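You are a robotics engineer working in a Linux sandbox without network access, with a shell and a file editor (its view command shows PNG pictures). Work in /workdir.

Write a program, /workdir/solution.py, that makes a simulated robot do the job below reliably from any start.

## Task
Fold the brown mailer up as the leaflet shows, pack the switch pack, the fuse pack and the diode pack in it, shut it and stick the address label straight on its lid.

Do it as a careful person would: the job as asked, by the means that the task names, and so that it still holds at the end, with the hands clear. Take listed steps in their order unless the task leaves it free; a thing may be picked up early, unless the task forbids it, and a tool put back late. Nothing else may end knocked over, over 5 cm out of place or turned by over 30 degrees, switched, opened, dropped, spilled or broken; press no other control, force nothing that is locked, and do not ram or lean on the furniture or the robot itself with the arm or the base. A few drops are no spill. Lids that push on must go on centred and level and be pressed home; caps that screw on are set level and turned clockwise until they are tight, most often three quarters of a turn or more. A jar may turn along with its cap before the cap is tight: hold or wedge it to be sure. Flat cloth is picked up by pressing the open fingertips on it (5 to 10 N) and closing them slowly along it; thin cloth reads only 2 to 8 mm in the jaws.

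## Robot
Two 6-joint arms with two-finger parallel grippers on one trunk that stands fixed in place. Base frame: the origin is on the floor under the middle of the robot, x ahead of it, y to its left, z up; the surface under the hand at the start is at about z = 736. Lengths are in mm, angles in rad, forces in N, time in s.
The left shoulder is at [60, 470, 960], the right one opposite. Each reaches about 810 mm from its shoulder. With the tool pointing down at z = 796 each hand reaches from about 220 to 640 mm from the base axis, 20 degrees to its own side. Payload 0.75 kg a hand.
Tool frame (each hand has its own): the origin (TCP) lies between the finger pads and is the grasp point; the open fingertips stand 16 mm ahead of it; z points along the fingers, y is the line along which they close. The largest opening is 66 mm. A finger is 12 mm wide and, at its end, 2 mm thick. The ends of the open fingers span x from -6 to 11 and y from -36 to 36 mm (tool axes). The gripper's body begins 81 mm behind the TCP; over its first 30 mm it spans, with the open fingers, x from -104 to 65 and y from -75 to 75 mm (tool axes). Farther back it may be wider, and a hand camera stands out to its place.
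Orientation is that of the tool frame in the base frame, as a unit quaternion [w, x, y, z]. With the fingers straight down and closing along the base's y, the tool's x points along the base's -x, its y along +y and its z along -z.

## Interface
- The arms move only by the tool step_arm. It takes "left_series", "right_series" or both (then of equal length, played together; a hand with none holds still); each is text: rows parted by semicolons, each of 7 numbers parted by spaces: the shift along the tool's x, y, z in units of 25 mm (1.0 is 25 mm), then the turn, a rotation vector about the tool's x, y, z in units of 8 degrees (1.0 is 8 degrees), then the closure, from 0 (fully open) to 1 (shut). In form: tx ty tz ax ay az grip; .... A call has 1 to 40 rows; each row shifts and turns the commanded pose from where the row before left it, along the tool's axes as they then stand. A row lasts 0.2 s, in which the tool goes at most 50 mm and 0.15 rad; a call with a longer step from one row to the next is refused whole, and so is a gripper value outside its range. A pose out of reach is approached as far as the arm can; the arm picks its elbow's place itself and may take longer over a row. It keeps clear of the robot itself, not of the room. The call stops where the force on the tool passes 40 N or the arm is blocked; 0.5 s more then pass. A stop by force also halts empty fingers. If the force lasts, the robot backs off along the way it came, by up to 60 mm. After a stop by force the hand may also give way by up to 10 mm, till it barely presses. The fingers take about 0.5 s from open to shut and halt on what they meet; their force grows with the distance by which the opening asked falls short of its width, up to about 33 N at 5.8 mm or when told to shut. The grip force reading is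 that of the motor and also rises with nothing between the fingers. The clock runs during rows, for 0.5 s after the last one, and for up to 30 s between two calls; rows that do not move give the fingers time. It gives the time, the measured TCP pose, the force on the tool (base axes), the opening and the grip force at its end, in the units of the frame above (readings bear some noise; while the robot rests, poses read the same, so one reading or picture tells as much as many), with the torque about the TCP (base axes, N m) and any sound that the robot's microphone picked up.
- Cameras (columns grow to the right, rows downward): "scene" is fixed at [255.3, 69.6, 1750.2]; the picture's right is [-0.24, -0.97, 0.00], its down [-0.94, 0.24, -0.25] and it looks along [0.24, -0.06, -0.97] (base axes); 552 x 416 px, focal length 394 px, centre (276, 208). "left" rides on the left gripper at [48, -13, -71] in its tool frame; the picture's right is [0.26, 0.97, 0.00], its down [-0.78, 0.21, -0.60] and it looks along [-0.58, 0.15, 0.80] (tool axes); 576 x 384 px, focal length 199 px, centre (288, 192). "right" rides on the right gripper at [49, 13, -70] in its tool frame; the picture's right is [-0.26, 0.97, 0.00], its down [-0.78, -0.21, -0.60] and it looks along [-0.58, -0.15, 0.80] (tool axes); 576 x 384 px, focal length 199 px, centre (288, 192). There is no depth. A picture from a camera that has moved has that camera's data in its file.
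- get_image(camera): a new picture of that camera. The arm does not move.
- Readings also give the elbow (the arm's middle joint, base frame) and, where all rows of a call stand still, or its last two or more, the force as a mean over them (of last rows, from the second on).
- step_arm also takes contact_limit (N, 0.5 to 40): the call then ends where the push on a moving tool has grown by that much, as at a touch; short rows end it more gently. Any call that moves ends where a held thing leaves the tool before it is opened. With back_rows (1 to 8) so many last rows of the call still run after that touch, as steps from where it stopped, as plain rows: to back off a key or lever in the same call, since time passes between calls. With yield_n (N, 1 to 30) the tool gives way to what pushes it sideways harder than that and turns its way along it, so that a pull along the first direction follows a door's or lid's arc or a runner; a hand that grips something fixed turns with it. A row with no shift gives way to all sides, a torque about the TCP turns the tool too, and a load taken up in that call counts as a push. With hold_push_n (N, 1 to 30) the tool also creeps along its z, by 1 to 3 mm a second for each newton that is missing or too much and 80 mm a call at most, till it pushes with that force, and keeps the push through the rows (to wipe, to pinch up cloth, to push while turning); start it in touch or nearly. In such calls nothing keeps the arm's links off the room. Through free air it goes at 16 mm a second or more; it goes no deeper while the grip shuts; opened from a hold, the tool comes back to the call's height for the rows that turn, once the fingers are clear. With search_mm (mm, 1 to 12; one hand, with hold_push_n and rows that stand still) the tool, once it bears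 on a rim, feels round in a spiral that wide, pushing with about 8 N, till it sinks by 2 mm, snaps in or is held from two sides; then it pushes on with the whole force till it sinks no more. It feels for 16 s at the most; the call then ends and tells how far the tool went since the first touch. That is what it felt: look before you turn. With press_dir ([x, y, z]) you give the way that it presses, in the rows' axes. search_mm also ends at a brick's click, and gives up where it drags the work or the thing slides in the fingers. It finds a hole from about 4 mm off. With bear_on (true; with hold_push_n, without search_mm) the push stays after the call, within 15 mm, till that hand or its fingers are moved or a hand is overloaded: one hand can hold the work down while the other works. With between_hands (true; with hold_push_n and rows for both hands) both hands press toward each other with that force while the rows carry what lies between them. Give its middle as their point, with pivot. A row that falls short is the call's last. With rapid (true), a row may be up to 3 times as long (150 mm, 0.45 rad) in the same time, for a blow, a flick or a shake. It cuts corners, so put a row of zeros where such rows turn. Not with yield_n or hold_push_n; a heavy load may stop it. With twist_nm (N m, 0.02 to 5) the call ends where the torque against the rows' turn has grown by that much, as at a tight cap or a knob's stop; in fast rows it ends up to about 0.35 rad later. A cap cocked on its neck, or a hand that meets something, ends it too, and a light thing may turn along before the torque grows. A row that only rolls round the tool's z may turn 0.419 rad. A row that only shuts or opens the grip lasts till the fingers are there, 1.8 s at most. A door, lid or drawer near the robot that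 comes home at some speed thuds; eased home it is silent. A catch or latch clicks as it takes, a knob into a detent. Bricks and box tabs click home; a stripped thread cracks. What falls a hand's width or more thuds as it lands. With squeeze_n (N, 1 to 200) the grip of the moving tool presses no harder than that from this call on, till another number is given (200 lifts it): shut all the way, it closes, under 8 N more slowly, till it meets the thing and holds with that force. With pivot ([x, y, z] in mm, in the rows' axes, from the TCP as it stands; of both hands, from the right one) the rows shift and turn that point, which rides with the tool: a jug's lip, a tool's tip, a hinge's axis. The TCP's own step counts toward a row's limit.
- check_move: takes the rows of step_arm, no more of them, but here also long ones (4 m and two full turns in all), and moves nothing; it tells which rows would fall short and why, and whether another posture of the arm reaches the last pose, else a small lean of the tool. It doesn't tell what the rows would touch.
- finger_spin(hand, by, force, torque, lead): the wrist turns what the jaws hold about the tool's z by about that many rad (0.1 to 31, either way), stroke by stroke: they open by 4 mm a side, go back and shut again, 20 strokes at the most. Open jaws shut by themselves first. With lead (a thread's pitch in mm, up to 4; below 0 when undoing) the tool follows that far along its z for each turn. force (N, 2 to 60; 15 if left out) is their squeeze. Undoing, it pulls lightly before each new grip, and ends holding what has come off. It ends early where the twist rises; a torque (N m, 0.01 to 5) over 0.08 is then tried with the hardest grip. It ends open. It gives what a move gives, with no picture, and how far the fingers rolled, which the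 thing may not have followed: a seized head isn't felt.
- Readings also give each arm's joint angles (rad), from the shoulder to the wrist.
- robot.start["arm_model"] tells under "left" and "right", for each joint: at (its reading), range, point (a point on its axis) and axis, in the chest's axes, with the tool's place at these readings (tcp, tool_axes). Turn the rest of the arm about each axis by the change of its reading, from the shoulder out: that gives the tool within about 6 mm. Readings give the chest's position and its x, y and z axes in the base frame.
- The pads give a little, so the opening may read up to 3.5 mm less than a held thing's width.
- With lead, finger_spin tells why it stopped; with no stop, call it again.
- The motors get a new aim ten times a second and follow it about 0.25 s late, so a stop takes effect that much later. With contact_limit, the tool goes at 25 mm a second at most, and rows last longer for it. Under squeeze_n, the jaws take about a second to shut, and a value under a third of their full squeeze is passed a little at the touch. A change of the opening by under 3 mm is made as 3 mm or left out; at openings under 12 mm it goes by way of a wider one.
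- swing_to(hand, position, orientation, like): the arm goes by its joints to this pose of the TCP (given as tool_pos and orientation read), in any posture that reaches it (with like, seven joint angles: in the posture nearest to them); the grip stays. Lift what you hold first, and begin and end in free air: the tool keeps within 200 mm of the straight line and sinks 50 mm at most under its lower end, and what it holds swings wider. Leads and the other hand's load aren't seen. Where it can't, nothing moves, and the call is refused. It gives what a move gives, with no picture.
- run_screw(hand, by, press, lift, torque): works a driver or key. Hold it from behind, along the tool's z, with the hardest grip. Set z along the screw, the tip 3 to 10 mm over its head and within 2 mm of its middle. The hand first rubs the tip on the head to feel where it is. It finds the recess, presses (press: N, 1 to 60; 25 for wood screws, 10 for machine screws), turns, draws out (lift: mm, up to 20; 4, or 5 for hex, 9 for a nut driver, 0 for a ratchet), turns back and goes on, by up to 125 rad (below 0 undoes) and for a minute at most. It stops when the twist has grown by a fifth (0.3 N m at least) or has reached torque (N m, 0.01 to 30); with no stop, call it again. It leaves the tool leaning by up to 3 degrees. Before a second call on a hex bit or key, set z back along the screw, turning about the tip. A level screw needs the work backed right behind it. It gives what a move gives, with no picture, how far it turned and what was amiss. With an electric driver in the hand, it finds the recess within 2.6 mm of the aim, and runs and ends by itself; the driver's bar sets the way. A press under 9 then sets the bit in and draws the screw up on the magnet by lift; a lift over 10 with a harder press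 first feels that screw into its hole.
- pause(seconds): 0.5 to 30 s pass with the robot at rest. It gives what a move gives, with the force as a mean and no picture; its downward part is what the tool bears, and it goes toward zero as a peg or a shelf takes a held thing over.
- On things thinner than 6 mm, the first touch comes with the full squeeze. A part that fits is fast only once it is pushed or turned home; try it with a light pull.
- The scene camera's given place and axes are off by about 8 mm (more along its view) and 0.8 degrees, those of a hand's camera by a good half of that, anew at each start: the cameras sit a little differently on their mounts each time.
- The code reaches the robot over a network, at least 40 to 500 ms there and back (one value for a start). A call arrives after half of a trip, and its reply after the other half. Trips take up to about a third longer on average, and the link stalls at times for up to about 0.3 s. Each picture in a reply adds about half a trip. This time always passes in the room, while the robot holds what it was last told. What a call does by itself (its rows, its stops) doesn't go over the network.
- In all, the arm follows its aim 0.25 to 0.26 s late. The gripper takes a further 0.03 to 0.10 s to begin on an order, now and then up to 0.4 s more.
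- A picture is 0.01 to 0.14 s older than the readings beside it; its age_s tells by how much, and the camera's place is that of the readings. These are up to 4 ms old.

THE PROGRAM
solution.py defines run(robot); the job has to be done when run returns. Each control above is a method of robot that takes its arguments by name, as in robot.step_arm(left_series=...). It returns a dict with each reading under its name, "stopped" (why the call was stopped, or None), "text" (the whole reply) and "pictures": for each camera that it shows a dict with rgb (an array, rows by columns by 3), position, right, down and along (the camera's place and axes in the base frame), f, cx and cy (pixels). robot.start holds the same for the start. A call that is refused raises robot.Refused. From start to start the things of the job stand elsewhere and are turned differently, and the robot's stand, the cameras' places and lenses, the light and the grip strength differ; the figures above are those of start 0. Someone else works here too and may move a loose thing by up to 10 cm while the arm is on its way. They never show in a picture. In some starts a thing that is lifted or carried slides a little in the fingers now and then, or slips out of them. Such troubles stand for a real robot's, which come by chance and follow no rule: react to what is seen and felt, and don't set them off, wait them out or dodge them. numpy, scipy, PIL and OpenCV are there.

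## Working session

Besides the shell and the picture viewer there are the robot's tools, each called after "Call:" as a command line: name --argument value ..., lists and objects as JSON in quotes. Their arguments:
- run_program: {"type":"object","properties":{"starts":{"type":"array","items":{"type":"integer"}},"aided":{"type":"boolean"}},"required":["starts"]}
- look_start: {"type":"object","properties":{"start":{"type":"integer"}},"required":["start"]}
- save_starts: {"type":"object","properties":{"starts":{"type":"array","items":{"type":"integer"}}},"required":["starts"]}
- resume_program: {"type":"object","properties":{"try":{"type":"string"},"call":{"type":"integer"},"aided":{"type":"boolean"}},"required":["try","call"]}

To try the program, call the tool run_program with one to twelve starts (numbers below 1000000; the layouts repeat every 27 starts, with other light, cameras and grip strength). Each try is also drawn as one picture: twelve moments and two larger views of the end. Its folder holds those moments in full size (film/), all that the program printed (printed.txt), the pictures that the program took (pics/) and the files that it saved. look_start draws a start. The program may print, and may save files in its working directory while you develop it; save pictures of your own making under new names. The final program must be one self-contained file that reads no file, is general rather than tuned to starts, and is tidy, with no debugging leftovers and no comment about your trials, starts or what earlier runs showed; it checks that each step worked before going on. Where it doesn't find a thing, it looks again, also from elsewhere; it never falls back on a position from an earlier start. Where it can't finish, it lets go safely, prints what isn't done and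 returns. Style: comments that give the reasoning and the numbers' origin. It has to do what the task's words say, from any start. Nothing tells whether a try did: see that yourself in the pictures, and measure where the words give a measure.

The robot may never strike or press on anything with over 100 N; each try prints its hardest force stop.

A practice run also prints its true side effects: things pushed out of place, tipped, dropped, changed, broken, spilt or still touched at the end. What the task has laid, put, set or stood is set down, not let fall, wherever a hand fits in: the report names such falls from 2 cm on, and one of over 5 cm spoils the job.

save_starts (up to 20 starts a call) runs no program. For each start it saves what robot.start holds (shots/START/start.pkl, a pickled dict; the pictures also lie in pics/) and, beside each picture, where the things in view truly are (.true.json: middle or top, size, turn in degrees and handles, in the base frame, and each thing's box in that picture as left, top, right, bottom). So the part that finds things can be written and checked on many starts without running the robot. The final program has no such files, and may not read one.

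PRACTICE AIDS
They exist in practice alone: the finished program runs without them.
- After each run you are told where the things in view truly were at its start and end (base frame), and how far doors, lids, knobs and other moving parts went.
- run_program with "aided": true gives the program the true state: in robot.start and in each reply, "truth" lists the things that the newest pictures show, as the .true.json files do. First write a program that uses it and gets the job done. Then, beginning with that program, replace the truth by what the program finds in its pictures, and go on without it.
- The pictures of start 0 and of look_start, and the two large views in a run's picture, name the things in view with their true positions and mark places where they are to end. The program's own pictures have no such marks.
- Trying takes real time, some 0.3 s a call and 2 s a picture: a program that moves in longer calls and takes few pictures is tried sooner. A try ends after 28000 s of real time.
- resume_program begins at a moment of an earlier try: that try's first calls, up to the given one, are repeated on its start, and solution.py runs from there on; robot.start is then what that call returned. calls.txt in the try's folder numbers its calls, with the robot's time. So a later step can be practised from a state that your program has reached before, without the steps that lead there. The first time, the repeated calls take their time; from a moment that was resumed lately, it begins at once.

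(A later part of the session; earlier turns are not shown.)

```bash
cd /workdir && cat src/35_arms.py src/65_handling.py
```

```text
# ---------------------------------------------------------------------------
# Driving the arms
# ---------------------------------------------------------------------------

# The servos are springs (N m per rad): to push, a joint is sent past its place.
STIFFNESS = np.array([170.0, 250.0, 230.0, 70.0, 150.0, 25.0])
# The weights of upper arm, forearm and hand: the joint that carries each, its place along the link, and N.
WEIGHTS = (1, 200, 7.8), (2, 170, 7.4), (5, 80, 8.8)
# A joint sags under its load, and friction, which grows with the load, leaves it short of its command.
SAG = np.array([2, 3, 2, 2, 2, 2]) / 1000  # rad per N m
FRICTION = np.array([2.5, 2, 2, 2.5, 4.5, 2.5]) / 1000  # rad
LOAD_FRICTION = np.array([1.9, 2.1, 1.4, 1.9, 1.9, 1.9]) / 1000  # rad per N m
MOTOR_LOW = np.array([-3.0, -1.7, 0.1, -3.04, 0.15, -3.04])
MOTOR_HIGH = np.array([3.0, 1.405, 2.88, 3.04, 2.19, 3.04])
ROW_SECONDS, ROW_SHIFT, ROW_TURN, CALL_ROWS = 0.2, 49.0, 0.147, 40
NO_PUSH = np.zeros(3)

# One step of a path: joints, opening of the fingers, force that the tip exerts.
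Row = namedtuple('Row', 'q gap push')


class Arm:
    """One arm.  Its joint angles are the true ones: the readings plus their calibrated errors."""

    def __init__(self, name, reply):
        self.name, self.shoulder, self.reply = name, SHOULDER[name], reply
        self.nominal_mount = inverse(self.reported()) @ camera_pose(reply['pictures'][name])
        self.set_errors(np.zeros(18))
        self.gap = min(self.reading('gripper_width'), OPEN)
        self.habits = np.zeros((2, 6))  # this arm's own extra sag and friction, as shares of the usual friction
        self.restart()

    def set_errors(self, errors):
        """Errors of the joints' zeros, of the camera's mount and of the arm's foot, six each."""
        self.zero = errors[:6]
        self.mount = self.nominal_mount @ nudge(errors[6:12])
        self.foot = self.usual_foot = shift(self.shoulder) @ nudge(errors[12:]) @ shift(-self.shoulder)

    def restart(self):
        """Go on from the measured pose."""
        self.sent, self.q = self.reported(), self.joints()
        self.sense, self.trim, self.push = np.zeros(6), np.zeros(6), NO_PUSH

    def reading(self, key):
        return np.array(self.reply[f'{self.name}_{key}'], float)

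    def reported(self):
        axes = Rotation.from_quat(np.roll(self.reading('orientation'), -1))
        return pose_of(axes.as_matrix(), self.reading('tool_pos'))

    def joints(self):
        return backward(self.shoulder, self.reported()) + self.zero

    def tool(self, q=None):
        """The tool's true pose, at the measured joints unless others are given."""
        return self.foot @ forward(self.shoulder, self.joints() if q is None else q)

    def solve(self, tool):
        return backward(self.shoulder, inverse(self.foot) @ tool)

    def balls(self, q, gap, which=slice(None)):
        frames = link_frames(self.shoulder, q)
        return np.concatenate([moved_balls(self.foot @ frames[-1], hand_balls(gap)[which]),
                               moved_balls(self.foot @ frames[2], FOREARM_BALLS)], -2)

    def torques(self, link, point, force):
        """What a force at this point of a link (6: the tool) does to the joints, in N m."""
        frames = np.array(link_frames(self.shoulder, self.q))
        moments = np.cross(apply(frames[link], point) - frames[:6, :3, 3], force) / 1000
        return dot(rotate(frames[:6], JOINT_AXES), moments) * (np.arange(6) <= link)

    def command(self, row):
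        """The pose to ask for so that the arm ends up at the row's joints with the row's push."""
        self.sense = np.clip(self.sense + (row.q - self.q) / 0.001, -1, 1)
        self.q, self.gap, self.push = row
        load = sum(self.torques(link, place * Z, -weight * Z) for link, place, weight in WEIGHTS)
        effort = self.torques(6, TIP, row.push)
        # Pressing down takes the arm's weight off the joints, and with it most of their friction.
        self.friction, rubbing = (FRICTION + LOAD_FRICTION * abs(net) for net in (load, load - effort))
        lead = (self.friction * self.habits[0] - SAG * load + rubbing * self.sense * (1 + self.habits[1])
                + effort / STIFFNESS + self.trim)
        return forward(self.shoulder, np.clip(row.q - self.zero + lead, MOTOR_LOW, MOTOR_HIGH))

    def learn(self):
        """After a long move through free air: adapt to how far it missed."""
        miss = np.clip((self.q - self.joints()) / self.friction, -1, 1)
        self.habits += 0.1 * np.array([miss, miss * self.sense])


class Path:
    """Rows for one arm, built up from where it was last sent."""

    def __init__(self, arm):
        self.arm, self.rows = arm, []
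        self.last = Row(arm.q, arm.gap, arm.push)

    def through(self, joints, gap=None, push=None):
        """Opening and push change evenly on the way."""
        first = self.last
        gap, push = first.gap if gap is None else gap, first.push if push is None else np.asarray(push)
        for k, q in enumerate(joints, 1):
            share = k / len(joints)
            self.last = Row(q, first.gap + (gap - first.gap) * share, first.push + (push - first.push) * share)
            self.rows.append(self.last)
        return self

    def line(self, tool, speed=100.0, point=TIP, gap=None, push=None):
        start = self.arm.tool(self.last.q)
        rows = max(norm(apply(tool, point) - apply(start, point)) / (speed * ROW_SECONDS),
                   norm(twist_of(inverse(start) @ tool)[:3]) / 0.1)
        joints = self.arm.solve(between(start, tool, np.linspace(0, 1, int(rows) + 2)[1:], point))
        if joint_margin(joints).min() < -0.06 or abs(np.diff([self.last.q, *joints], axis=0)).max() > 0.6:
            raise Setback(f'the {self.arm.name} arm cannot follow a line')
        return self.through(joints, gap, push)

    def by(self, offset, speed=100.0, **changes):
        return self.line(shift(offset) @ self.arm.tool(self.last.q), speed, **changes)

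    def wait(self, seconds=ROW_SECONDS, **changes):
        return self.through([self.last.q] * round(seconds / ROW_SECONDS), **changes)


def joint_line(a, b):
    """Joints from a (left out) to b, in steps of at most 35 mm and 0.13 rad of the tool."""
    tools = forward(np.zeros(3), np.linspace(a, b, 13))
    steps = twist_of(inverse(tools[:-1]) @ tools[1:])
    rows = 12 * max(norm(steps[:, :3]).max() / 0.13, norm(steps[:, 3:]).max() / 35)
    return np.linspace(a, b, int(max(rows, abs(b - a).max() / 0.2)) + 2)[1:]


class Rig:
    """The robot's two arms and three cameras."""

    def __init__(self, robot):
        self.robot = robot
        self.left, self.right = self.arms = [Arm(name, robot.start) for name in SHOULDER]
        self.scene_pose = camera_pose(robot.start['pictures']['scene'])
        self.table_colours = {}
        self.table_z = 736.0  # from the robot's description; calibration replaces it
        self.heard = ''
        self.resynchronise()

    def other(self, arm):
        return self.right if arm is self.left else self.left

    def take(self, reply):
        for arm in self.arms:
            arm.reply = reply
        self.heard += ''.join(line for line in reply['text'].splitlines() if 'sound' in line)

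    def move(self, *paths, **options):
        """Play the paths of one or both arms together."""
        paths = [path for path in paths if path.rows]
        if not paths:
            return
        for path in paths:
            joints, gaps, _ = map(np.array, zip(*path.rows))
            tools = path.arm.tool(joints)
            if (apply(tools, TIP)[:, 2] - abs(tools[:, 2, 1]) * gaps / 2).min() < self.table_z - 6:
                raise Setback('a move would have led into the table')
        series = {path.arm.name + '_series': [] for path in paths}
        # The last row is given twice, so that the arm is at rest when it is read.
        for k in range(max(len(path.rows) for path in paths) + 1):
            goals = [path.arm.command(path.rows[min(k, len(path.rows) - 1)]) for path in paths]
            steps = np.array([twist_of(inverse(path.arm.sent) @ goal) for path, goal in zip(paths, goals)])
            parts = int(max(norm(steps[:, :3]).max() / ROW_TURN, norm(steps[:, 3:]).max() / ROW_SHIFT)) + 1
            for path, goal, rows in zip(paths, goals, series.values()):
                arm = path.arm
                for pose in between(arm.sent, goal, np.linspace(0, 1, parts + 1)[1:]):
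                    step = twist_of(inverse(arm.sent) @ pose)
                    numbers = (*step[3:] / 25, *np.degrees(step[:3]) / 8, np.clip(1 - arm.gap / OPEN, 0, 1))
                    rows.append(' '.join(f'{number:.6f}' for number in numbers))
                    arm.sent = pose
        for first in range(0, max(map(len, series.values())), CALL_ROWS):
            reply = self.robot.step_arm(**options, **{key: ';'.join(rows[first:first + CALL_ROWS])
                                                      for key, rows in series.items()})
            self.take(reply)
            if reply['stopped'] or 'out of reach' in reply['text']:
                self.resynchronise()
                raise Setback(f"a move was cut short ({str(reply['stopped'] or 'out of reach')[:60]})")

    def resynchronise(self):
        """Rows are relative, so the commanded pose has to be known.  A swing to where the tool is sets it."""
        for arm in self.arms:
            arm.restart()
            try:
                self.take(self.robot.swing_to(
                    hand=arm.name, position=arm.sent[:3, 3].tolist(), like=arm.reading('joint angles').tolist(),
                    orientation=np.roll(Rotation.from_matrix(arm.sent[:3, :3]).as_quat(), 1).tolist()))
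            except self.robot.Refused:
                pass

    def pause(self, seconds):
        self.take(self.robot.pause(seconds=seconds))

    def settle(self, *arms, within=0.8):
        """In free air: correct what friction has left of the last move."""
        for _ in range(6):
            paths = []
            for arm in arms:
                goal, now = arm.q, arm.joints()
                if norm(apply(arm.tool(now), TIP) - apply(arm.tool(goal), TIP)) > within:
                    # Joints within a count of their encoders are left alone.  About half of an error is chance.
                    off = (goal - now) * (abs(goal - now) > [0.0012, 0.0012, 0.0015, 0.004, 0.003, 0.01])
                    arm.q, arm.trim = goal - off, np.clip(arm.trim + off / 2, -0.02, 0.02)
                    paths.append(Path(arm).through([goal]))
            if not paths:
                return
            self.move(*paths)

    def view(self, arm=None):
        """A new picture from an arm's camera, or from the scene camera."""
        name = arm.name if arm else 'scene'
        picture = self.robot.get_image(camera=name)['pictures'][name]
        if name not in self.table_colours:
            self.table_colours[name] = table_colour(picture)
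        return View(picture, arm.tool() @ arm.mount if arm else self.scene_pose, self.table_colours[name])
# ---------------------------------------------------------------------------
# Handling the mailer
# ---------------------------------------------------------------------------

# Card grips the table about as hard as it is pressed on it, and a fingertip grips card a little better.
DRAGGING_FORCE = 13.0


class Handler(Bench):
    def keys(self, part):
        """A part's keys in the room, for the mailer as it is known now."""
        pose = self.mailer.pose
        return [key._replace(tool=pose @ key.tool, push=rotate(pose, key.push))
                for key in part.stroke.single(part.way, self.shape)]

    def path(self, part, keys):
        path = Path(part.arm)
        for key in keys:
            path.line(key.tool, key.speed, fingertip(part.stroke.ways.finger[part.way], key.gap), key.gap, key.push)
            path.wait(key.wait)
        return path

    def approach(self, parts):
        """Bring the hands to their first keys.  Tells whether the mailer still lies where it did."""
        firsts = {part.arm: self.keys(part)[0] for part in parts}
        self.travel({**{arm: (PARKED, OPEN) for arm in self.rig.arms},
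                     **{arm: (arm.solve(key.tool), key.gap) for arm, key in firsts.items()}})
        before = self.mailer.pose
        self.look(*firsts)
        return Stations.apart(before, self.mailer.pose) < 12

    def engage(self, task, later=(), together=0):
        """Make ready for a task, sliding the mailer if need be to where it and later ones can be done."""
        goal = None
        for _ in range(14):
            cost, parts = cast_task(self.room, self.rig.arms, task, self.mailer.pose)
            later, tasks = itertools.tee(later)
            if cost > 7 or goal is not None or any(cast_task(self.room, self.rig.arms, other, self.mailer.pose)[0] > 7
                                                   for other in itertools.islice(tasks, together)):
                stations = Stations(self.room, self.rig.arms, self.mailer)
                arrived = goal is not None and Stations.apart(stations.start, stations.poses[goal]) < 14
                if goal is None or stations.effort[goal] == np.inf or (arrived and not parts):
                    later, tasks = itertools.tee(later)
                    goal = stations.best_for(itertools.chain([task], tasks), self.random)
                if not parts or Stations.apart(stations.start, stations.poses[goal]) > 14:
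                    self.slide(stations.track(goal))
                    continue
            if self.approach(parts):
                return parts
        raise Setback('the mailer does not get to where it can be worked on')

    def reach_in(self, *parts):
        """The first two keys of a stroke are free of the card, so the aim can be corrected there."""
        for k, within in enumerate((4.0, 2.0)):
            self.rig.move(*[self.path(part, [self.keys(part)[k]]).wait() for part in parts])
            self.rig.settle(*[part.arm for part in parts], within=within)

    def take_hold(self, *parts):
        """Go as far as the third key.  The arms are stiff: if a push is to have the force meant,
        it has to be reckoned from the height at which the tip truly came to rest."""
        self.reach_in(*parts)
        self.rig.move(*[self.path(part, [self.keys(part)[2]]) for part in parts])
        pushing = [part.arm for part in parts if part.arm.push.any()]
        for arm in pushing:
            arm.trim[:3] = 0
        self.rig.move(*[Path(arm).by(Z * (apply(arm.tool(), TIP) - apply(arm.tool(arm.q), TIP))) for arm in pushing])

    def lift_off(self, *arms, gap=None):
        """Take the load off where the hands are, open them if a gap is given, and draw them back."""
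        self.rig.move(*[Path(arm).through([arm.joints()], push=NO_PUSH).wait(gap=gap).wait(0.6 if gap else 0).by(8 * Z, 40)
                        .line(shift(25 * Z) @ arm.tool() @ shift(-20 * Z)) for arm in arms])

    def slide(self, track):
        """Slide the mailer along the track as far as one hold allows."""
        carry, parts, track = self.hold_for(track)
        if self.approach(parts):
            carry(parts, np.concatenate([[self.mailer.pose], track[1:]]))
            self.look(*[part.arm for part in parts])

    def hold_for(self, track):
        """The hold with which the mailer gets farthest: how it is used, its parts and its stretch of the track."""
        arms, shape = self.rig.arms, self.shape
        holds = [(self.tow, Task([stroke]), [arm], track) for stroke in handles(shape) for arm in arms[::-1]]
        if len(lying_spots(shape)):
            both = Task([pressing(shape, lying_spots(shape), push=-DRAGGING_FORCE * Z)] * 2, lambda a, b: np.where(norm(a - b) > DRAG_SPREAD, 0, np.inf))
            # One fingertip, near the centre of mass, can shift the blank but not turn it.
            straight = np.r_[True, np.cumprod(abs(wrap(yaw_of(track[1:]) - yaw_of(track[1]))) < 5) > 0]
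            holds += [(self.drag, both, arms, track)] + [
                (self.drag, Task([pressing(shape, [(0, 80 if shape.angles['bottom'] > 5 else 25, CARD)], push=-DRAGGING_FORCE * Z)]), [arm], pose_of(track[0, :3, :3], track[straight, :3, 3]))
                for arm in arms]
        costs = [[np.maximum.accumulate(way_costs(self.room, *part, poses)) for part in zip(users, task.strokes)]
                 for _, task, users, poses in holds]
        for limit, least in ((5, min(len(track), 4)), (20, 2)):
            for count, ((carry, task, users, poses), cost) in itertools.product(range(len(track), least - 1, -1), zip(holds, costs)):
                if count <= len(poses):
                    cost, parts = pair_up(users, task, [c[count - 1] for c in cost], poses[:count][::-3])
                    if cost < limit:
                        return carry, parts, poses[:count]
        raise Setback('the arms find no hold to slide the mailer by')

    def drag(self, parts, track):
        """Drag the blank by the friction of fingertips, looking after every few steps whether it still follows."""
        self.take_hold(*parts)
        holds = {arm: inverse(track[0]) @ arm.tool(arm.q) for arm, _, _ in parts}
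        poses = Stations.in_steps(track, 10)
        for first in range(0, len(poses) - 1, 6):
            leg, paths = poses[first:first + 7], [Path(arm) for arm in holds]
            for path, hold in zip(paths, holds.values()):
                for q, ahead in zip(path.arm.solve(leg[1:] @ hold), unit(np.diff(apply(leg @ hold, TIP), axis=0))):
                    path.through([q], push=DRAGGING_FORCE * (0.5 * ahead - Z))
            self.rig.move(*paths)
            self.mailer = self.mailer.at(leg[-1])
            self.look(*holds)
            if max(norm(apply(self.mailer.pose @ hold, TIP) - apply(arm.tool(), TIP)) for arm, hold in holds.items()) > 14:
                break
        self.lift_off(*holds)

    def tow(self, parts, track):
        """Take the mailer along by a flap.  That is lifted a little, so that the arm's sag does not press it on the table."""
        (part,), rig = parts, self.rig
        arm, keys = part.arm, self.keys(part)
        self.reach_in(part)
        tools = Stations.in_steps(track, 14) @ inverse(track[0]) @ keys[2].tool
        rig.move(self.path(part, keys[2:3]).by(4 * Z, 20).through(arm.solve(shift(4 * Z) @ tools)).by(-4 * Z, 20))
        self.mailer = self.mailer.at(track[-1])
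        rig.move(self.path(part, self.keys(part)[3:]))

    def recover(self):
        """After a setback: let go, get clear and look afresh."""
        low = [arm for arm in self.rig.arms if arm.tool()[2, 3] < self.rig.table_z + 60]
        self.lift_off(*low)
        self.park()
        self.look()

    def perform(self, parts):
        """Make the first part's stroke while the other hand, if it has a part, holds the mailer."""
        worker, *holders = parts
        self.take_hold(*holders)
        self.take_hold(worker)
        keys = self.keys(worker)
        found = worker.arm.tool(worker.arm.q) @ inverse(keys[2].tool)
        self.rig.move(self.path(worker, [key._replace(tool=found @ key.tool) for key in keys[3:]]))
        for holder in holders:
            self.lift_off(holder.arm, gap=holder.stroke.keys[0].gap)
```

```bash
cd /workdir && cat src/58_planning.py src/50_room.py
```

```text
# ---------------------------------------------------------------------------
# Planning: which arm, which way, and where the mailer has to lie for it
# ---------------------------------------------------------------------------
# A task is one stroke, or two for the two hands (the second mostly holds the
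# mailer down).  A station is a pose of the mailer on the table.

# mismatch tells from the two hands' spots what it costs to use them together.
Task = namedtuple('Task', 'strokes mismatch', defaults=(lambda a, b: 0,))
Part = namedtuple('Part', 'arm stroke way')


def way_costs(room, arm, stroke, stations):
    """How awkward each way of the stroke is for the arm, by station and way; inf if it cannot be done."""
    wrists = np.array([apply(key.tool, -HAND * Z) for key in stroke.keys], np.float32)
    shoulders = apply(inverse(stations), arm.shoulder).astype(np.float32)
    station, way = np.nonzero(np.all([norm(w - shoulders[:, None]) < 598 for w in wrists], 0))
    strain, before = np.zeros(len(way)), None
    for key in stroke.keys:
        tool = stations[station] @ key.tool[way]
        q = arm.solve(tool)
        tip = apply(tool, fingertip(stroke.ways.finger[way], key.gap))
        # Each of these is 1 at its limit and 0 where there is room to spare.
        tight = [1 - joint_margin(q) / 0.12,
                 (35 - room.clearance(moved_balls(tool, hand_balls(key.gap)[SPARSE]))) / 25,
                 (abs(q - (q if before is None else before)).max(-1) - 0.5) / 0.4,
                 (40 - room.from_edge[room.cells(tip)]) / 25 * (tip[:, 2] < room.table_z + 8)]
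        strain = np.max([strain, *tight], 0)
        station, way, strain, before = (values[strain < 1] for values in (station, way, strain, q))
    costs = np.full((len(stations), len(stroke.ways.cost)), np.inf)
    # The arms were calibrated with the forearm rolled by up to 1.6 rad, and an arm that is
    # nearly straight has little say in how hard it pushes.
    costs[station, way] = (stroke.ways.cost[way] + 4 * strain ** 2 + 0.3 * before[:, 3] ** 2
                           + 5 * np.maximum(0.9 - before[:, 2], 0) ** 2)
    return costs


def swept_balls(arm, stroke, ways, station):
    """The room that the arm takes in the course of each of these ways."""
    keys = stroke.keys[::-1][::1 + len(stroke.keys) // 8]
    return np.concatenate([arm.balls(arm.solve(station @ key.tool[ways]), key.gap, SPARSE) for key in keys], -2)


def cheapest(costs, count):
    order = np.argsort(costs)[:count]
    return order[np.isfinite(costs[order])]


def pair_up(arms, task, costs, stations):
    """The cheapest ways that keep the arms clear of each other at all these stations.  Gives the cost and the parts."""
    strokes = task.strokes
    # A little chance in the short list keeps it from being all of one kind.
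    ways = [cheapest(c + np.random.default_rng(0).uniform(0, 3, len(c)), 100) for c in costs]
    if not all(map(len, ways)):
        return np.inf, None
    if len(strokes) == 1:
        return costs[0].min(), [Part(arms[0], strokes[0], costs[0].argmin())]
    total = (costs[0][ways[0], None] + costs[1][ways[1]]
             + task.mismatch(strokes[0].ways.spot[ways[0], None], strokes[1].ways.spot[ways[1]]))
    first, second = ([swept_balls(*part, station).astype(np.float32) for station in stations]
                     for part in zip(arms, strokes, ways))
    best = (np.inf, None)
    for k, row in enumerate(total):
        worth = np.flatnonzero(row < best[0])
        if len(worth):
            apart = np.min([balls_apart(a[k], b[worth]) for a, b in zip(first, second)], 0)
            row = row[worth] + np.where(apart > 10, 4 * np.maximum((35 - apart) / 25, 0) ** 2, np.inf)
            if row.min() < best[0]:
                best = (row.min(), list(map(Part, arms, strokes, (ways[0][k], ways[1][worth[row.argmin()]]))))
    return best


def cast_task(room, arms, task, station):
    """Share a task out among the arms.  Gives the cost and the parts."""
    return min((pair_up(order, task, [way_costs(room, *part, station[None])[0] for part in zip(order, task.strokes)],
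                        [station]) for order in (arms, arms[::-1])), key=lambda option: option[0])


# Two fingertips turn the blank without slipping if they press small panels at least this far apart.
DRAG_SPREAD = 240.0


def lying_spots(shape):
    """The middles of the small panels that lie flat on the table, on their top face."""
    return np.reshape([shape.corners(name).mean(0) * LEVEL + CARD * Z for name in NAMES
                       if shape.corners(name)[:, 2].max() < 6 and name.endswith(('ear', 'wing', 'er wall'))], (-1, 3))


def hold_strain(room, arms, shape, stations):
    """Roughly how hard it is to shift and to turn the mailer at these stations: from 0 (easy) to 1 (impossible)."""
    towing = np.full(len(stations), np.inf)
    for count, stroke, arm in itertools.product((4, 24), handles(shape), arms[::-1]):
        dear = towing > 3
        towing[dear] = np.minimum(towing[dear], way_costs(room, arm, stroke.thinned(count), stations[dear]).min(1, initial=np.inf))
    spots = lying_spots(shape)
    there = apply(stations[:, None], spots)
    left, right = np.maximum([(norm((there - shoulder) * LEVEL) - 600) / 60 for shoulder in SHOULDER.values()],
                             np.maximum((45 - room.from_edge[room.cells(there)]) / 25, 0.25))
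    a, b = np.nonzero(norm(spots - spots[:, None]) > DRAG_SPREAD)
    turning = np.minimum(np.clip(towing / 6 - 0.5, 0, 1), np.maximum(left[:, a], right[:, b]).min(1, initial=1))
    return np.minimum(turning, np.minimum(left, right).min(1, initial=1)), turning


class Stations:
    """A grid of stations, and the shortest way to slide the mailer to each of them."""

    TICKS = np.arange(200, 621, 20.0), np.arange(-420, 161, 20.0), np.arange(0, 360, 10.0)
    LEVER = 2.5  # mm of sliding that a degree of turning counts as

    def __init__(self, room, arms, mailer):
        self.room, self.arms, self.start = room, arms, mailer.pose
        x, y, yaw = np.meshgrid(*self.TICKS, indexing='ij')
        self.poses = lying(x, y, room.table_z, yaw).reshape(-1, 4, 4)
        self.crowding = np.concatenate([room.crowding(mailer, part) for part in np.array_split(self.poses, 30)])
        free, strains = self.crowding < 1, np.ones((2, x.size))
        strains[:, free] = np.maximum(self.crowding[free], hold_strain(room, arms, mailer.at(np.eye(4)), self.poses[free]))
        toll, turning_toll = np.where(strains < 1, 1 + 30 * strains ** 2, np.inf)
        self.crowding = strains[0]
        index = np.arange(x.size).reshape(x.shape)
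        links = []
        for step in itertools.product((-1, 0, 1), repeat=3):
            a, b = index.ravel(), np.roll(index, step, (0, 1, 2)).ravel()
            length = self.apart(self.poses[a], self.poses[b])
            tolls = np.maximum(turning_toll[a], turning_toll[b]) if step[2] else toll[b]
            links.append(np.c_[a, b, length * np.where(length > 0, tolls, 0)][length < 40])
        near = np.flatnonzero(self.apart(self.poses, self.start) < 36)
        links.append(np.c_[np.full(len(near), x.size), near, (self.apart(self.poses[near], self.start) + 1) * toll[near]])
        a, b, length = np.concatenate(links).T
        use = np.isfinite(length) & (length > 0)
        graph = sparse.csr_matrix((length[use], (a[use].astype(int), b[use].astype(int))), (x.size + 1,) * 2)
        effort, self.previous = dijkstra(graph, indices=x.size, return_predecessors=True)
        self.effort = effort[:-1]

    @classmethod
    def apart(cls, a, b):
        return np.hypot(norm(a[..., :2, 3] - b[..., :2, 3]), cls.LEVER * wrap(yaw_of(a) - yaw_of(b)))

    @classmethod
    def in_steps(cls, track, step):
        return np.concatenate([track[:1]] + [between(a, b, np.linspace(0, 1, int(cls.apart(a, b) / step) + 2)[1:])
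                                             for a, b in zip(track, track[1:])])

    def track(self, goal):
        """The poses on the way from the start to a station."""
        if goal == len(self.poses):
            return self.start[None]
        return np.concatenate([self.track(self.previous[goal]), self.poses[[goal]]])

    def best_for(self, tasks, random):
        """A station that serves the first of the tasks and as many as possible of those after it."""
        open_to = np.flatnonzero(np.isfinite(self.effort))
        stations = random.permutation(open_to)[:1500]
        costs = self.effort[stations] / 200 + 6 * self.crowding[stations] ** 2
        rounds = []
        for task in tasks:
            alone = np.array([[way_costs(self.room, arm, stroke.thinned(60), self.poses[stations]).min(1, initial=np.inf)
                               for stroke in task.strokes] for arm in self.arms])
            costs = costs + (alone[:, 0] + alone[::-1, 1:].sum(1)).min(0)
            keep = cheapest(costs, 400)
            if not len(keep):
                break
            stations, costs = stations[keep], costs[keep]
            rounds.append((task, stations, costs))
        # So far each arm was taken by itself; the best few stations now have to pass the full test.
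        served = {}
        for _, stations, _ in rounds:
            for station in stations[[k * k for k in range(8) if k * k < len(stations)]]:
                if station not in served:
                    costs = (cast_task(self.room, self.arms, task, self.poses[station])[0] for task, _, _ in rounds)
                    gains = np.cumsum([9 - cost for cost in itertools.takewhile(np.isfinite, costs)])
                    served[station] = max(gains, default=-np.inf) - self.effort[station] / 200 - 6 * self.crowding[station] ** 2
        if max(served.values(), default=-np.inf) == -np.inf:
            raise Setback('there is no place on the table where the arms can do this')
        return max(served, key=served.get)
# ---------------------------------------------------------------------------
# The other things on the table
# ---------------------------------------------------------------------------

PACKS = {'switch pack': (56.0, 40.0), 'fuse pack': (52.0, 32.0), 'diode pack': (58.0, 36.0)}
PACK_HEIGHT = 16.0
LABEL = (70.0, 46.0)
LABEL_HEIGHT = 75.5
# The label lies on its feeder's front edge; the feeder's middle is this far along the label's y.
FEEDER, FEEDER_BEHIND = (120.0, 120.0), 60.0

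# How things look from above: rectangles round one middle, with colours divided by the table's.
WHITE = (1.6, 1.4, 1.25)
LOOKS = {name: [(size, colour), (np.multiply(size, (0.89, 0.74)), WHITE)] for (name, size), colour
         in zip(PACKS.items(), ((0.35, 0.6, 1.05), (1.5, 0.35, 0.27), (0.5, 0.9, 0.48)))}
LOOKS['label'] = [(FEEDER, (0.5, 0.47, 0.45)), (LABEL, WHITE)]


def hues(rgb, brightness):
    """Two colour ratios and the brightness, with the given weight; all are 0 on the table."""
    red, green, blue = np.moveaxis(rgb, 2, 0)
    grey = rgb.mean(2)
    return np.dstack([(red - blue) / (grey + 0.1), (2 * green - red - blue) / (grey + 0.1), brightness * (grey - 1)])


def spot(view, name, near, spread, yaws, cell):
    """Find a pack or the label by its looks; near is at the height of its top.
    Gives the correlation and the pose of its top."""
    width, brightness = (100, 3.0) if name == 'label' else (80, 0.4)

    def draw(yaw, ticks):
        local = apply(turn(Z, -yaw), np.stack(np.meshgrid(ticks, ticks, [0.0]), -1)[:, :, 0])
        rgb = np.ones(local.shape)
        for size, colour in LOOKS[name]:
            inside = (np.divide(size, 2) - abs(local[..., :2])).min(-1)
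            rgb += (colour - rgb) * np.clip(inside / cell + 0.5, 0, 1)[..., None]
        return hues(cv2.GaussianBlur(rgb, (0, 0), 0.8), brightness)

    return best_match(view, hues(view.rgb, brightness), draw, width, np.asarray(near), spread, yaws, cell,
                      cv2.TM_CCOEFF_NORMED)


def disc(radius):
    return cv2.getStructuringElement(cv2.MORPH_ELLIPSE, (2 * int(radius) + 1,) * 2)


def morph(mask, operation, radius):
    return cv2.morphologyEx(mask.astype(np.uint8), operation, disc(radius)) > 0


def rectangle_corners(size, z=0.0):
    return np.array([(-1, -1, 1), (1, -1, 1), (1, 1, 1), (-1, 1, 1)]) * [size[0] / 2, size[1] / 2, z]


class Room:
    """What hands and mailer have to keep clear of, as plan views with a height each.

    A thing's picture, cast on the table from the scene camera, covers its true
    footprint, so the plans err on the safe side."""

    CELL = 4.0
    XS, YS = np.arange(-200, 1200, CELL), np.arange(-1100, 1100, CELL)
    # The robot's mounting plate ends at this x and z; a turret stands under each shoulder.
    PLATE_X, PLATE_Z, TURRET = 187.0, 833.0, 85.0

    def __init__(self, view, mailer, packs, label):
        self.table_z = mailer.pose[2, 3]
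        self.places = np.stack(np.meshgrid(self.XS, self.YS, [self.table_z], indexing='ij'), -1)[:, :, 0]
        pixels = view.project(self.places)
        bare = (cv2.GaussianBlur(abs(view.warmth), (0, 0), 1) < 0.085) & view.table & (view.grey > 0.5)
        plate = self.places[..., 0] < self.PLATE_X
        bare = self.large(morph((view.sample(bare, pixels) > 0.5) & ~plate, cv2.MORPH_OPEN, 2))
        hull = cv2.convexHull(self.places[bare][:, :2].astype(np.float32))
        hull = cv2.approxPolyDP(hull, 6, True)[:, 0]
        sides = np.roll(hull, -1, 0) - hull
        self.inward = -unit(sides[sides[:, 0].argmin()])  # along the table's left edge
        rightward = self.inward[::-1] * [1, -1]
        self.off_table = self.distances(self.polygon(hull))
        self.from_edge = self.distances(~self.polygon(hull))
        # The table goes on behind the leaflets and to the right of the picture.
        top = self.polygon(np.concatenate([hull + a * self.inward + b * rightward
                                           for a in (0, 500) for b in (0, 500)]))
        known = [mailer.corners(name) for name in NAMES]
        known += [apply(pose, rectangle_corners(PACKS[name])) for name, pose in packs.items()]
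        feeder = np.concatenate([apply(label, rectangle_corners(FEEDER, z) + FEEDER_BEHIND * Y)
                                 for z in (0, -LABEL_HEIGHT)])
        known += [feeder, apply(label, rectangle_corners(LABEL))]
        known = np.any([self.polygon(view.ground(view.project(c), self.table_z)) for c in known], 0)
        things = morph(top & ~plate & ~morph(bare, cv2.MORPH_DILATE, 1) & ~morph(known, cv2.MORPH_DILATE, 3),
                       cv2.MORPH_OPEN, 3)
        depth = self.places[..., :2] @ self.inward - (hull @ self.inward).min()
        turrets = np.any([norm((self.places - s) * LEVEL) < self.TURRET for s in SHOULDER.values()], 0)
        # Small things are as low as the wooden block, large ones as the torch; the leaflets stand at the back.
        self.layers = {'things': (self.distances(things), self.table_z + 40),
                       'large things': (self.distances(self.large(things)), self.table_z + 82),
                       'leaflets': (self.distances(self.large(things & (depth > 400))), self.table_z + 270),
                       'feeder': (self.distances(self.polygon(feeder)), label[2, 3]),
                       'label': (self.distances(self.polygon(apply(label, rectangle_corners(LABEL)))), label[2, 3]),
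                       'plate': (self.distances(plate), self.PLATE_Z),
                       'turrets': (self.distances(turrets), 1000.0)}
        self.put_packs(packs)

    def put_packs(self, packs):
        plan = np.zeros(self.places.shape[:2], bool)
        for name, pose in packs.items():
            plan |= self.polygon(apply(pose, rectangle_corners(PACKS[name])))
        self.layers['packs'] = (self.distances(plan), self.table_z + PACK_HEIGHT)

    def polygon(self, points):
        """The plan of the points' convex hull."""
        cells = np.rint((points[:, :2] - [self.XS[0], self.YS[0]]) / self.CELL).astype(np.int32)
        plan = np.zeros(self.places.shape[:2], np.uint8)
        return cv2.fillConvexPoly(plan, cv2.convexHull(cells[:, ::-1].copy()), 1) > 0

    def large(self, plan):
        """The plan's connected patches of more than 80 cm2."""
        labels, _ = ndimage.label(plan)
        return plan & (np.bincount(labels.ravel())[labels] * self.CELL ** 2 > 8000)

    def distances(self, plan):
        cells = cv2.distanceTransform((~plan).astype(np.uint8), cv2.DIST_L2, cv2.DIST_MASK_PRECISE)
        return np.minimum(cells, 1000) * np.float32(self.CELL)

    def cells(self, points):
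        return tuple(np.clip((points[..., k] - ticks[0]) / self.CELL + 0.5, 0, len(ticks) - 1).astype(np.int32)
                     for k, ticks in enumerate((self.XS, self.YS)))

    def clearance(self, balls, layers=None):
        """The least gap between a set of balls and the things in the room."""
        cells, nearest = self.cells(balls), np.inf
        for distances, top in (self.layers[name] for name in layers or self.layers):
            nearest = np.minimum(nearest, distances[cells] ** 2 + np.maximum(balls[..., 2] - top, 0) ** 2)
        return (np.sqrt(nearest) - balls[..., 3]).min(-1)

    def crowding(self, mailer, stations):
        """How badly the mailer, in its present shape, lies at these stations: from 0 (well) to 1 (not at all)."""
        rim = apply(mailer.at(np.eye(4)).frames[EDGE_PANEL], EDGE_POINT)[::3]
        rim = moved_balls(stations, np.c_[rim, np.zeros(len(rim))])
        raised = rim[:, rim[0, :, 2] > self.table_z + 25]
        corners = moved_balls(stations, np.c_[PANELS['bottom'].outline, np.zeros((4, 2))])
        tight = [(35 - self.clearance(rim, ('things', 'large things', 'feeder'))) / 30,
                 np.minimum((20 - self.clearance(rim, ('packs',))) / 20, 0.95),  # a pack may at worst be nudged
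                 self.off_table[self.cells(corners)].max(1) / 45,
                 self.off_table[self.cells(rim)].max(1) / 400]
        if raised.size:
            tight.append((30 - self.clearance(raised, ('plate', 'label', 'leaflets'))) / 25)
        return np.max(tight, 0)
```

```bash
cd /workdir && sed -n 1,200p src/60_bench.py; head -30 runs/063_start2/log.txt | cut -c1-110
```

```text
# ---------------------------------------------------------------------------
# The bench: knowing where things are, and getting about among them
# ---------------------------------------------------------------------------

# With these joints a hand hangs in front of its shoulder, out of the scene camera's way.
PARKED = np.array([0.0, -0.09, 1.78, 0.0, 1.45, 0.0])
# How large the errors in Arm.set_errors are expected to be, from the robot's description.
ERROR_SIZES = np.repeat([0.03, 0.03, 0.008, 4.0, 0.005, 3.0], 3)


class Bench:
    def __init__(self, robot):
        self.rig = Rig(robot)
        self.random = np.random.default_rng(0)
        self.mailer = self.room = self.label = None
        self.packs = {}  # those still on the table

    @property
    def shape(self):
        return self.mailer.at(np.eye(4))

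    # Getting about

    def clearance(self, arm, joints, gap, other_balls):
        balls = arm.balls(joints, gap)
        nearest = np.minimum(self.mailer.distance(balls[..., :3]), balls[..., 2] - self.rig.table_z)
        return np.min([(nearest - balls[..., 3]).min(-1), self.room.clearance(balls),
                       balls_apart(balls, other_balls)], 0)

    def route(self, arm, goal, gap, other_balls, wanted=30.0):
        """Joints that lead to the goal and keep clear of everything, or None.  Detours
        lift the arm at the shoulder near either end and, failing that, stray at random."""
        lift = -np.eye(6)[1]
        detours = [[]] + [[arm.q + a * lift, goal + b * lift] for a, b in
                          sorted(itertools.product((0.0, 0.12, 0.3, 0.55), repeat=2), key=sum)[1:]]
        stray = self.random.normal(size=(120, 3, 6)) * [0.2, 0.1, 0.25, 0.2, 0.2, 0.2]
        detours += [[arm.q + a + 0.15 * lift, (arm.q + goal) / 2 + b + 0.5 * lift, goal + c + 0.15 * lift]
                    for a, b, c in stray]
        best = (np.inf, None)
        for detour in detours:
            stops = [arm.q, *(np.clip(q, JOINT_LOW, JOINT_HIGH) for q in detour), goal]
            joints = np.concatenate([[arm.q]] + [joint_line(a, b) for a, b in zip(stops, stops[1:])])
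            fine = ndimage.zoom(joints, (3, 1), order=1, mode='nearest')
            clear = np.min([self.clearance(arm, fine, g, other_balls) for g in {arm.gap, gap}], 0)
            # Near its ends the route cannot be much clearer than they are.
            way = np.r_[0, np.cumsum(norm(np.diff(arm.tool(fine)[:, :3, 3], axis=0)))]
            needed = np.minimum(wanted, np.minimum(clear[0] + 0.15 * way, clear[-1] + 0.15 * (way[-1] - way)))
            lack = (needed - clear).max()
            if lack < best[0] and clear.min() > min(6, clear[0] - 2, clear[-1] - 2):
                best = (lack, joints[1:])
                if lack < 3:
                    break
        return best[1]

    def travel(self, goals, wanted=30.0):
        """Bring one or both arms to their goals, each given as (joints, opening)."""
        for order in itertools.permutations(goals):
            standing = {arm: arm.balls(arm.q, arm.gap) for arm in self.rig.arms}
            paths = []
            for arm in order:
                joints = self.route(arm, *goals[arm], standing[self.rig.other(arm)], wanted)
                if joints is None:
                    break
                standing[arm] = arm.balls(*goals[arm])
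                arm.trim = np.zeros(6)  # it belonged to the old posture
                paths.append(Path(arm).through(joints, goals[arm][1], NO_PUSH).wait())
            else:
                steps = np.arange(max(len(path.rows) for path in paths))
                swept = [path.arm.balls(np.array([row.q for row in path.rows]).take(steps, 0, mode='clip'), OPEN)
                         for path in paths]
                for together in [paths] if balls_apart(swept[0], swept[-1]).min() > 25 else zip(paths):
                    self.rig.move(*together)
                for path in paths:
                    if len(path.rows) > 4:
                        path.arm.learn()
                return
        raise Setback('there is no clear way for the arms')

    def park(self, *arms):
        self.travel({arm: (PARKED, OPEN) for arm in arms or self.rig.arms})

    def viewpoints(self, arm, target, distances, clear=40.0, elevations=(40, 88)):
        """Random postures in which the hand's camera has the target in the part
        of its picture that the fingers leave free."""
        count = 1500
        axes = leaning(*self.random.uniform([0, elevations[0], 0], [360, elevations[1], 360], (count, 3)).T)
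        aim = turn(X, self.random.uniform(-25, -5, count)) @ turn(Y, self.random.uniform(-15, 15, count))
        camera = shift(target) @ axes @ shift(np.outer(self.random.uniform(*distances, count), -Z)) @ aim
        joints = arm.solve(camera @ inverse(arm.mount))
        joints = joints[(joint_margin(joints) > 0.1) & (abs(joints[:, 3]) < 1.6)]
        other = self.rig.other(arm)
        return joints[self.clearance(arm, joints, OPEN, other.balls(other.q, other.gap)) > clear]

    # Finding things

    def survey(self, view):
        """Find the packs, the label and the obstacles in a scene picture taken with the arms parked."""
        z = self.rig.table_z
        found = {name: spot(view, name, (480, 50, z + PACK_HEIGHT), 330, range(0, 180, 10), 3) for name in PACKS}
        score, self.label = spot(view, 'label', (560, 100, z + LABEL_HEIGHT), 280, range(-175, 0, 5), 3)
        self.packs = {name: pose for name, (score, pose) in found.items()}
        self.room = Room(view, self.mailer, self.packs, self.label)

    def calibrate(self):
        """The flat blank is a target of known shape.  Pictures of it from many postures
        give each arm's errors, the table's height and the scene camera's true pose."""
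        rig = self.rig
        scene = rig.view()
        score, self.mailer = search(scene, Mailer(shift([450, -130, rig.table_z])), 300, range(0, 360, 4))
        if score < 0.6:
            raise Setback('the blank is not in sight')
        self.survey(scene)
        sightings = {arm: self.sight_blank(arm) for arm in rig.arms}

        def misfit(x):
            rows = [x[4:]]
            for arm, errors in zip(rig.arms, x[4:].reshape(2, -1)):
                arm.set_errors(errors * ERROR_SIZES)
                readings, cameras, weights = sightings[arm]
                off = twist_of(inverse(lying(*x[:4]) @ cameras) @ arm.tool(readings + arm.zero) @ arm.mount)
                rows.append(np.einsum('nij,nj->ni', weights, off).ravel())
            return np.concatenate(rows)

        first = np.r_[self.mailer.pose[:3, 3], yaw_of(self.mailer.pose), np.zeros(2 * len(ERROR_SIZES))]
        best = optimize.least_squares(misfit, first, loss='soft_l1', f_scale=2.0).x
        scatter = np.sqrt(np.mean(misfit(best) ** 2))
        for arm in rig.arms:
            arm.q = arm.joints()
        rig.table_z, self.mailer = best[2], Mailer(lying(*best[:4]))
        scene = rig.view()
        self.locate_camera(scene, 40)
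        rig.scene_pose = scene.pose = self.mailer.pose @ scene.pose
        self.survey(scene)
        return scatter

    def locate_camera(self, view, spread):
        """Give the view its pose in the flat blank's frame."""
        _, seen = search(view, self.mailer, spread, yaw_of(self.mailer.pose) + np.arange(-10, 11, 2))
        view.pose = inverse(seen.pose) @ view.pose
        return fit_camera(view, Mailer())

    def sight_blank(self, arm, count=11):
        """Joint readings, camera poses in the blank's frame and their weights, from postures far apart."""
        postures = np.concatenate([self.viewpoints(arm, apply(self.mailer.pose, [x, y, 0]), (170, 330), 70, (30, 88))
                                   for x, y in ((0, 0), (0, 140), (-80, 40), (80, 40))])
        chosen = [arm.q]
        for _ in range(count):
            apart = norm((postures[:, None] - chosen) * [3, 3, 3, 1.2, 1.5, 0.6]).min(1)
            chosen.append(postures[apart.argmax()])
        sightings, chosen = [], chosen[1:]
        while chosen:
            self.travel({arm: (chosen.pop(np.argmin(norm(np.array(chosen) - arm.q))), OPEN)}, wanted=60)
            view = self.rig.view(arm)
            information, fitting = self.locate_camera(view, 70)
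            if fitting > 70:
                # The encoders' steps alone leave 1.5 mrad and 0.4 mm.
                doubt = np.linalg.inv(information) + np.diag(np.repeat([0.0015, 0.4], 3) ** 2)
                sightings.append((arm.joints() - arm.zero, view.pose, np.linalg.cholesky(np.linalg.inv(doubt)).T))
        self.park(arm)
        if len(sightings) < 6:
            raise Setback(f'the {arm.name} camera saw too little of the blank')
        return tuple(map(np.array, zip(*sightings)))

    def look(self, *arms):
        """Bring the mailer's pose up to date from the scene camera and these arms' cameras."""
        for arm in self.rig.arms:
            arm.foot = arm.usual_foot
        views = [self.rig.view(arm) for arm in (None, *arms)]
        _, found = search(views[0], self.mailer, 130, yaw_of(self.mailer.pose) + np.arange(-30, 31, 3))
        if norm(found.pose[:3, 3] - self.mailer.pose[:3, 3]) > 8 or abs(yaw_of(inverse(found.pose) @ self.mailer.pose)) > 4:
            self.mailer = found
        self.mailer, _ = fit_mailer(views[:1], self.mailer, (5, 3, 2))
        self.mailer, fitting = fit_mailer(views, self.mailer)
        # What is left of an arm's errors in this posture shows in how far its camera had to give.
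        for arm, view in zip(arms, views[1:]):
            arm.foot = view.pose @ inverse(arm.tool() @ arm.mount) @ arm.foot
        return fitting
52 114s scatter 0.5199226403183317 (330.2,-116.0)/-85.6 746.405905845094 M[334, -116, 747]/-86/0 
52 114s SAVED cal
52 114s step 0 [120, 204]
56 126s look (330.3,-115.9)/-85.6 M[334,-116,747]/-86/0 
73 142s drag (340.0,-160.0)/-10.0
76 142s look (337.3,-151.5)/-36.0 M[341,-152,747]/-36/0 
93 163s drag (340.0,-160.0)/0.0
96 163s look (336.3,-161.6)/-2.0 M[340,-162,747]/-2/0 
110 180s drag (280.0,-140.0)/-2.0
112 180s look (278.2,-142.6)/-2.7 M[281,-144,747]/-3/0 
123 192s drag (280.0,-140.0)/-2.7
125 192s look (281.4,-138.1)/-2.4 M[285,-139,747]/-2/0 
136 205s drag (280.0,-140.0)/-2.4
138 205s look (275.2,-141.3)/-2.7 M[279,-142,747]/-3/0 
149 218s drag (280.0,-140.0)/-2.7
151 218s look (284.3,-136.4)/-2.3 M[288,-137,747]/-2/0 
162 230s drag (280.0,-140.0)/-2.3
164 230s look (274.5,-140.7)/-2.7 M[278,-141,747]/-3/0 
175 243s drag (280.0,-140.0)/-2.7
177 243s look (285.9,-136.6)/-2.4 M[289,-137,747]/-2/0 
188 256s drag (280.0,-140.0)/-2.4
190 256s look (274.1,-142.1)/-2.8 M[278,-143,747]/-3/0 
203 271s drag (280.0,-140.0)/-2.8
205 271s look (282.7,-137.2)/-2.5 M[286,-138,747]/-2/0 
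216 284s drag (280.0,-140.0)/-2.5
218 284s look (273.6,-140.6)/-2.9 M[277,-141,747]/-3/0 
229 296s drag (280.0,-140.0)/-2.9
231 296s look (286.1,-137.6)/-2.6 M[289,-138,747]/-3/0 
243 310s drag (280.0,-140.0)/-2.6
245 310s look (276.3,-141.8)/-3.0 M[280,-142,747]/-3/0 
```

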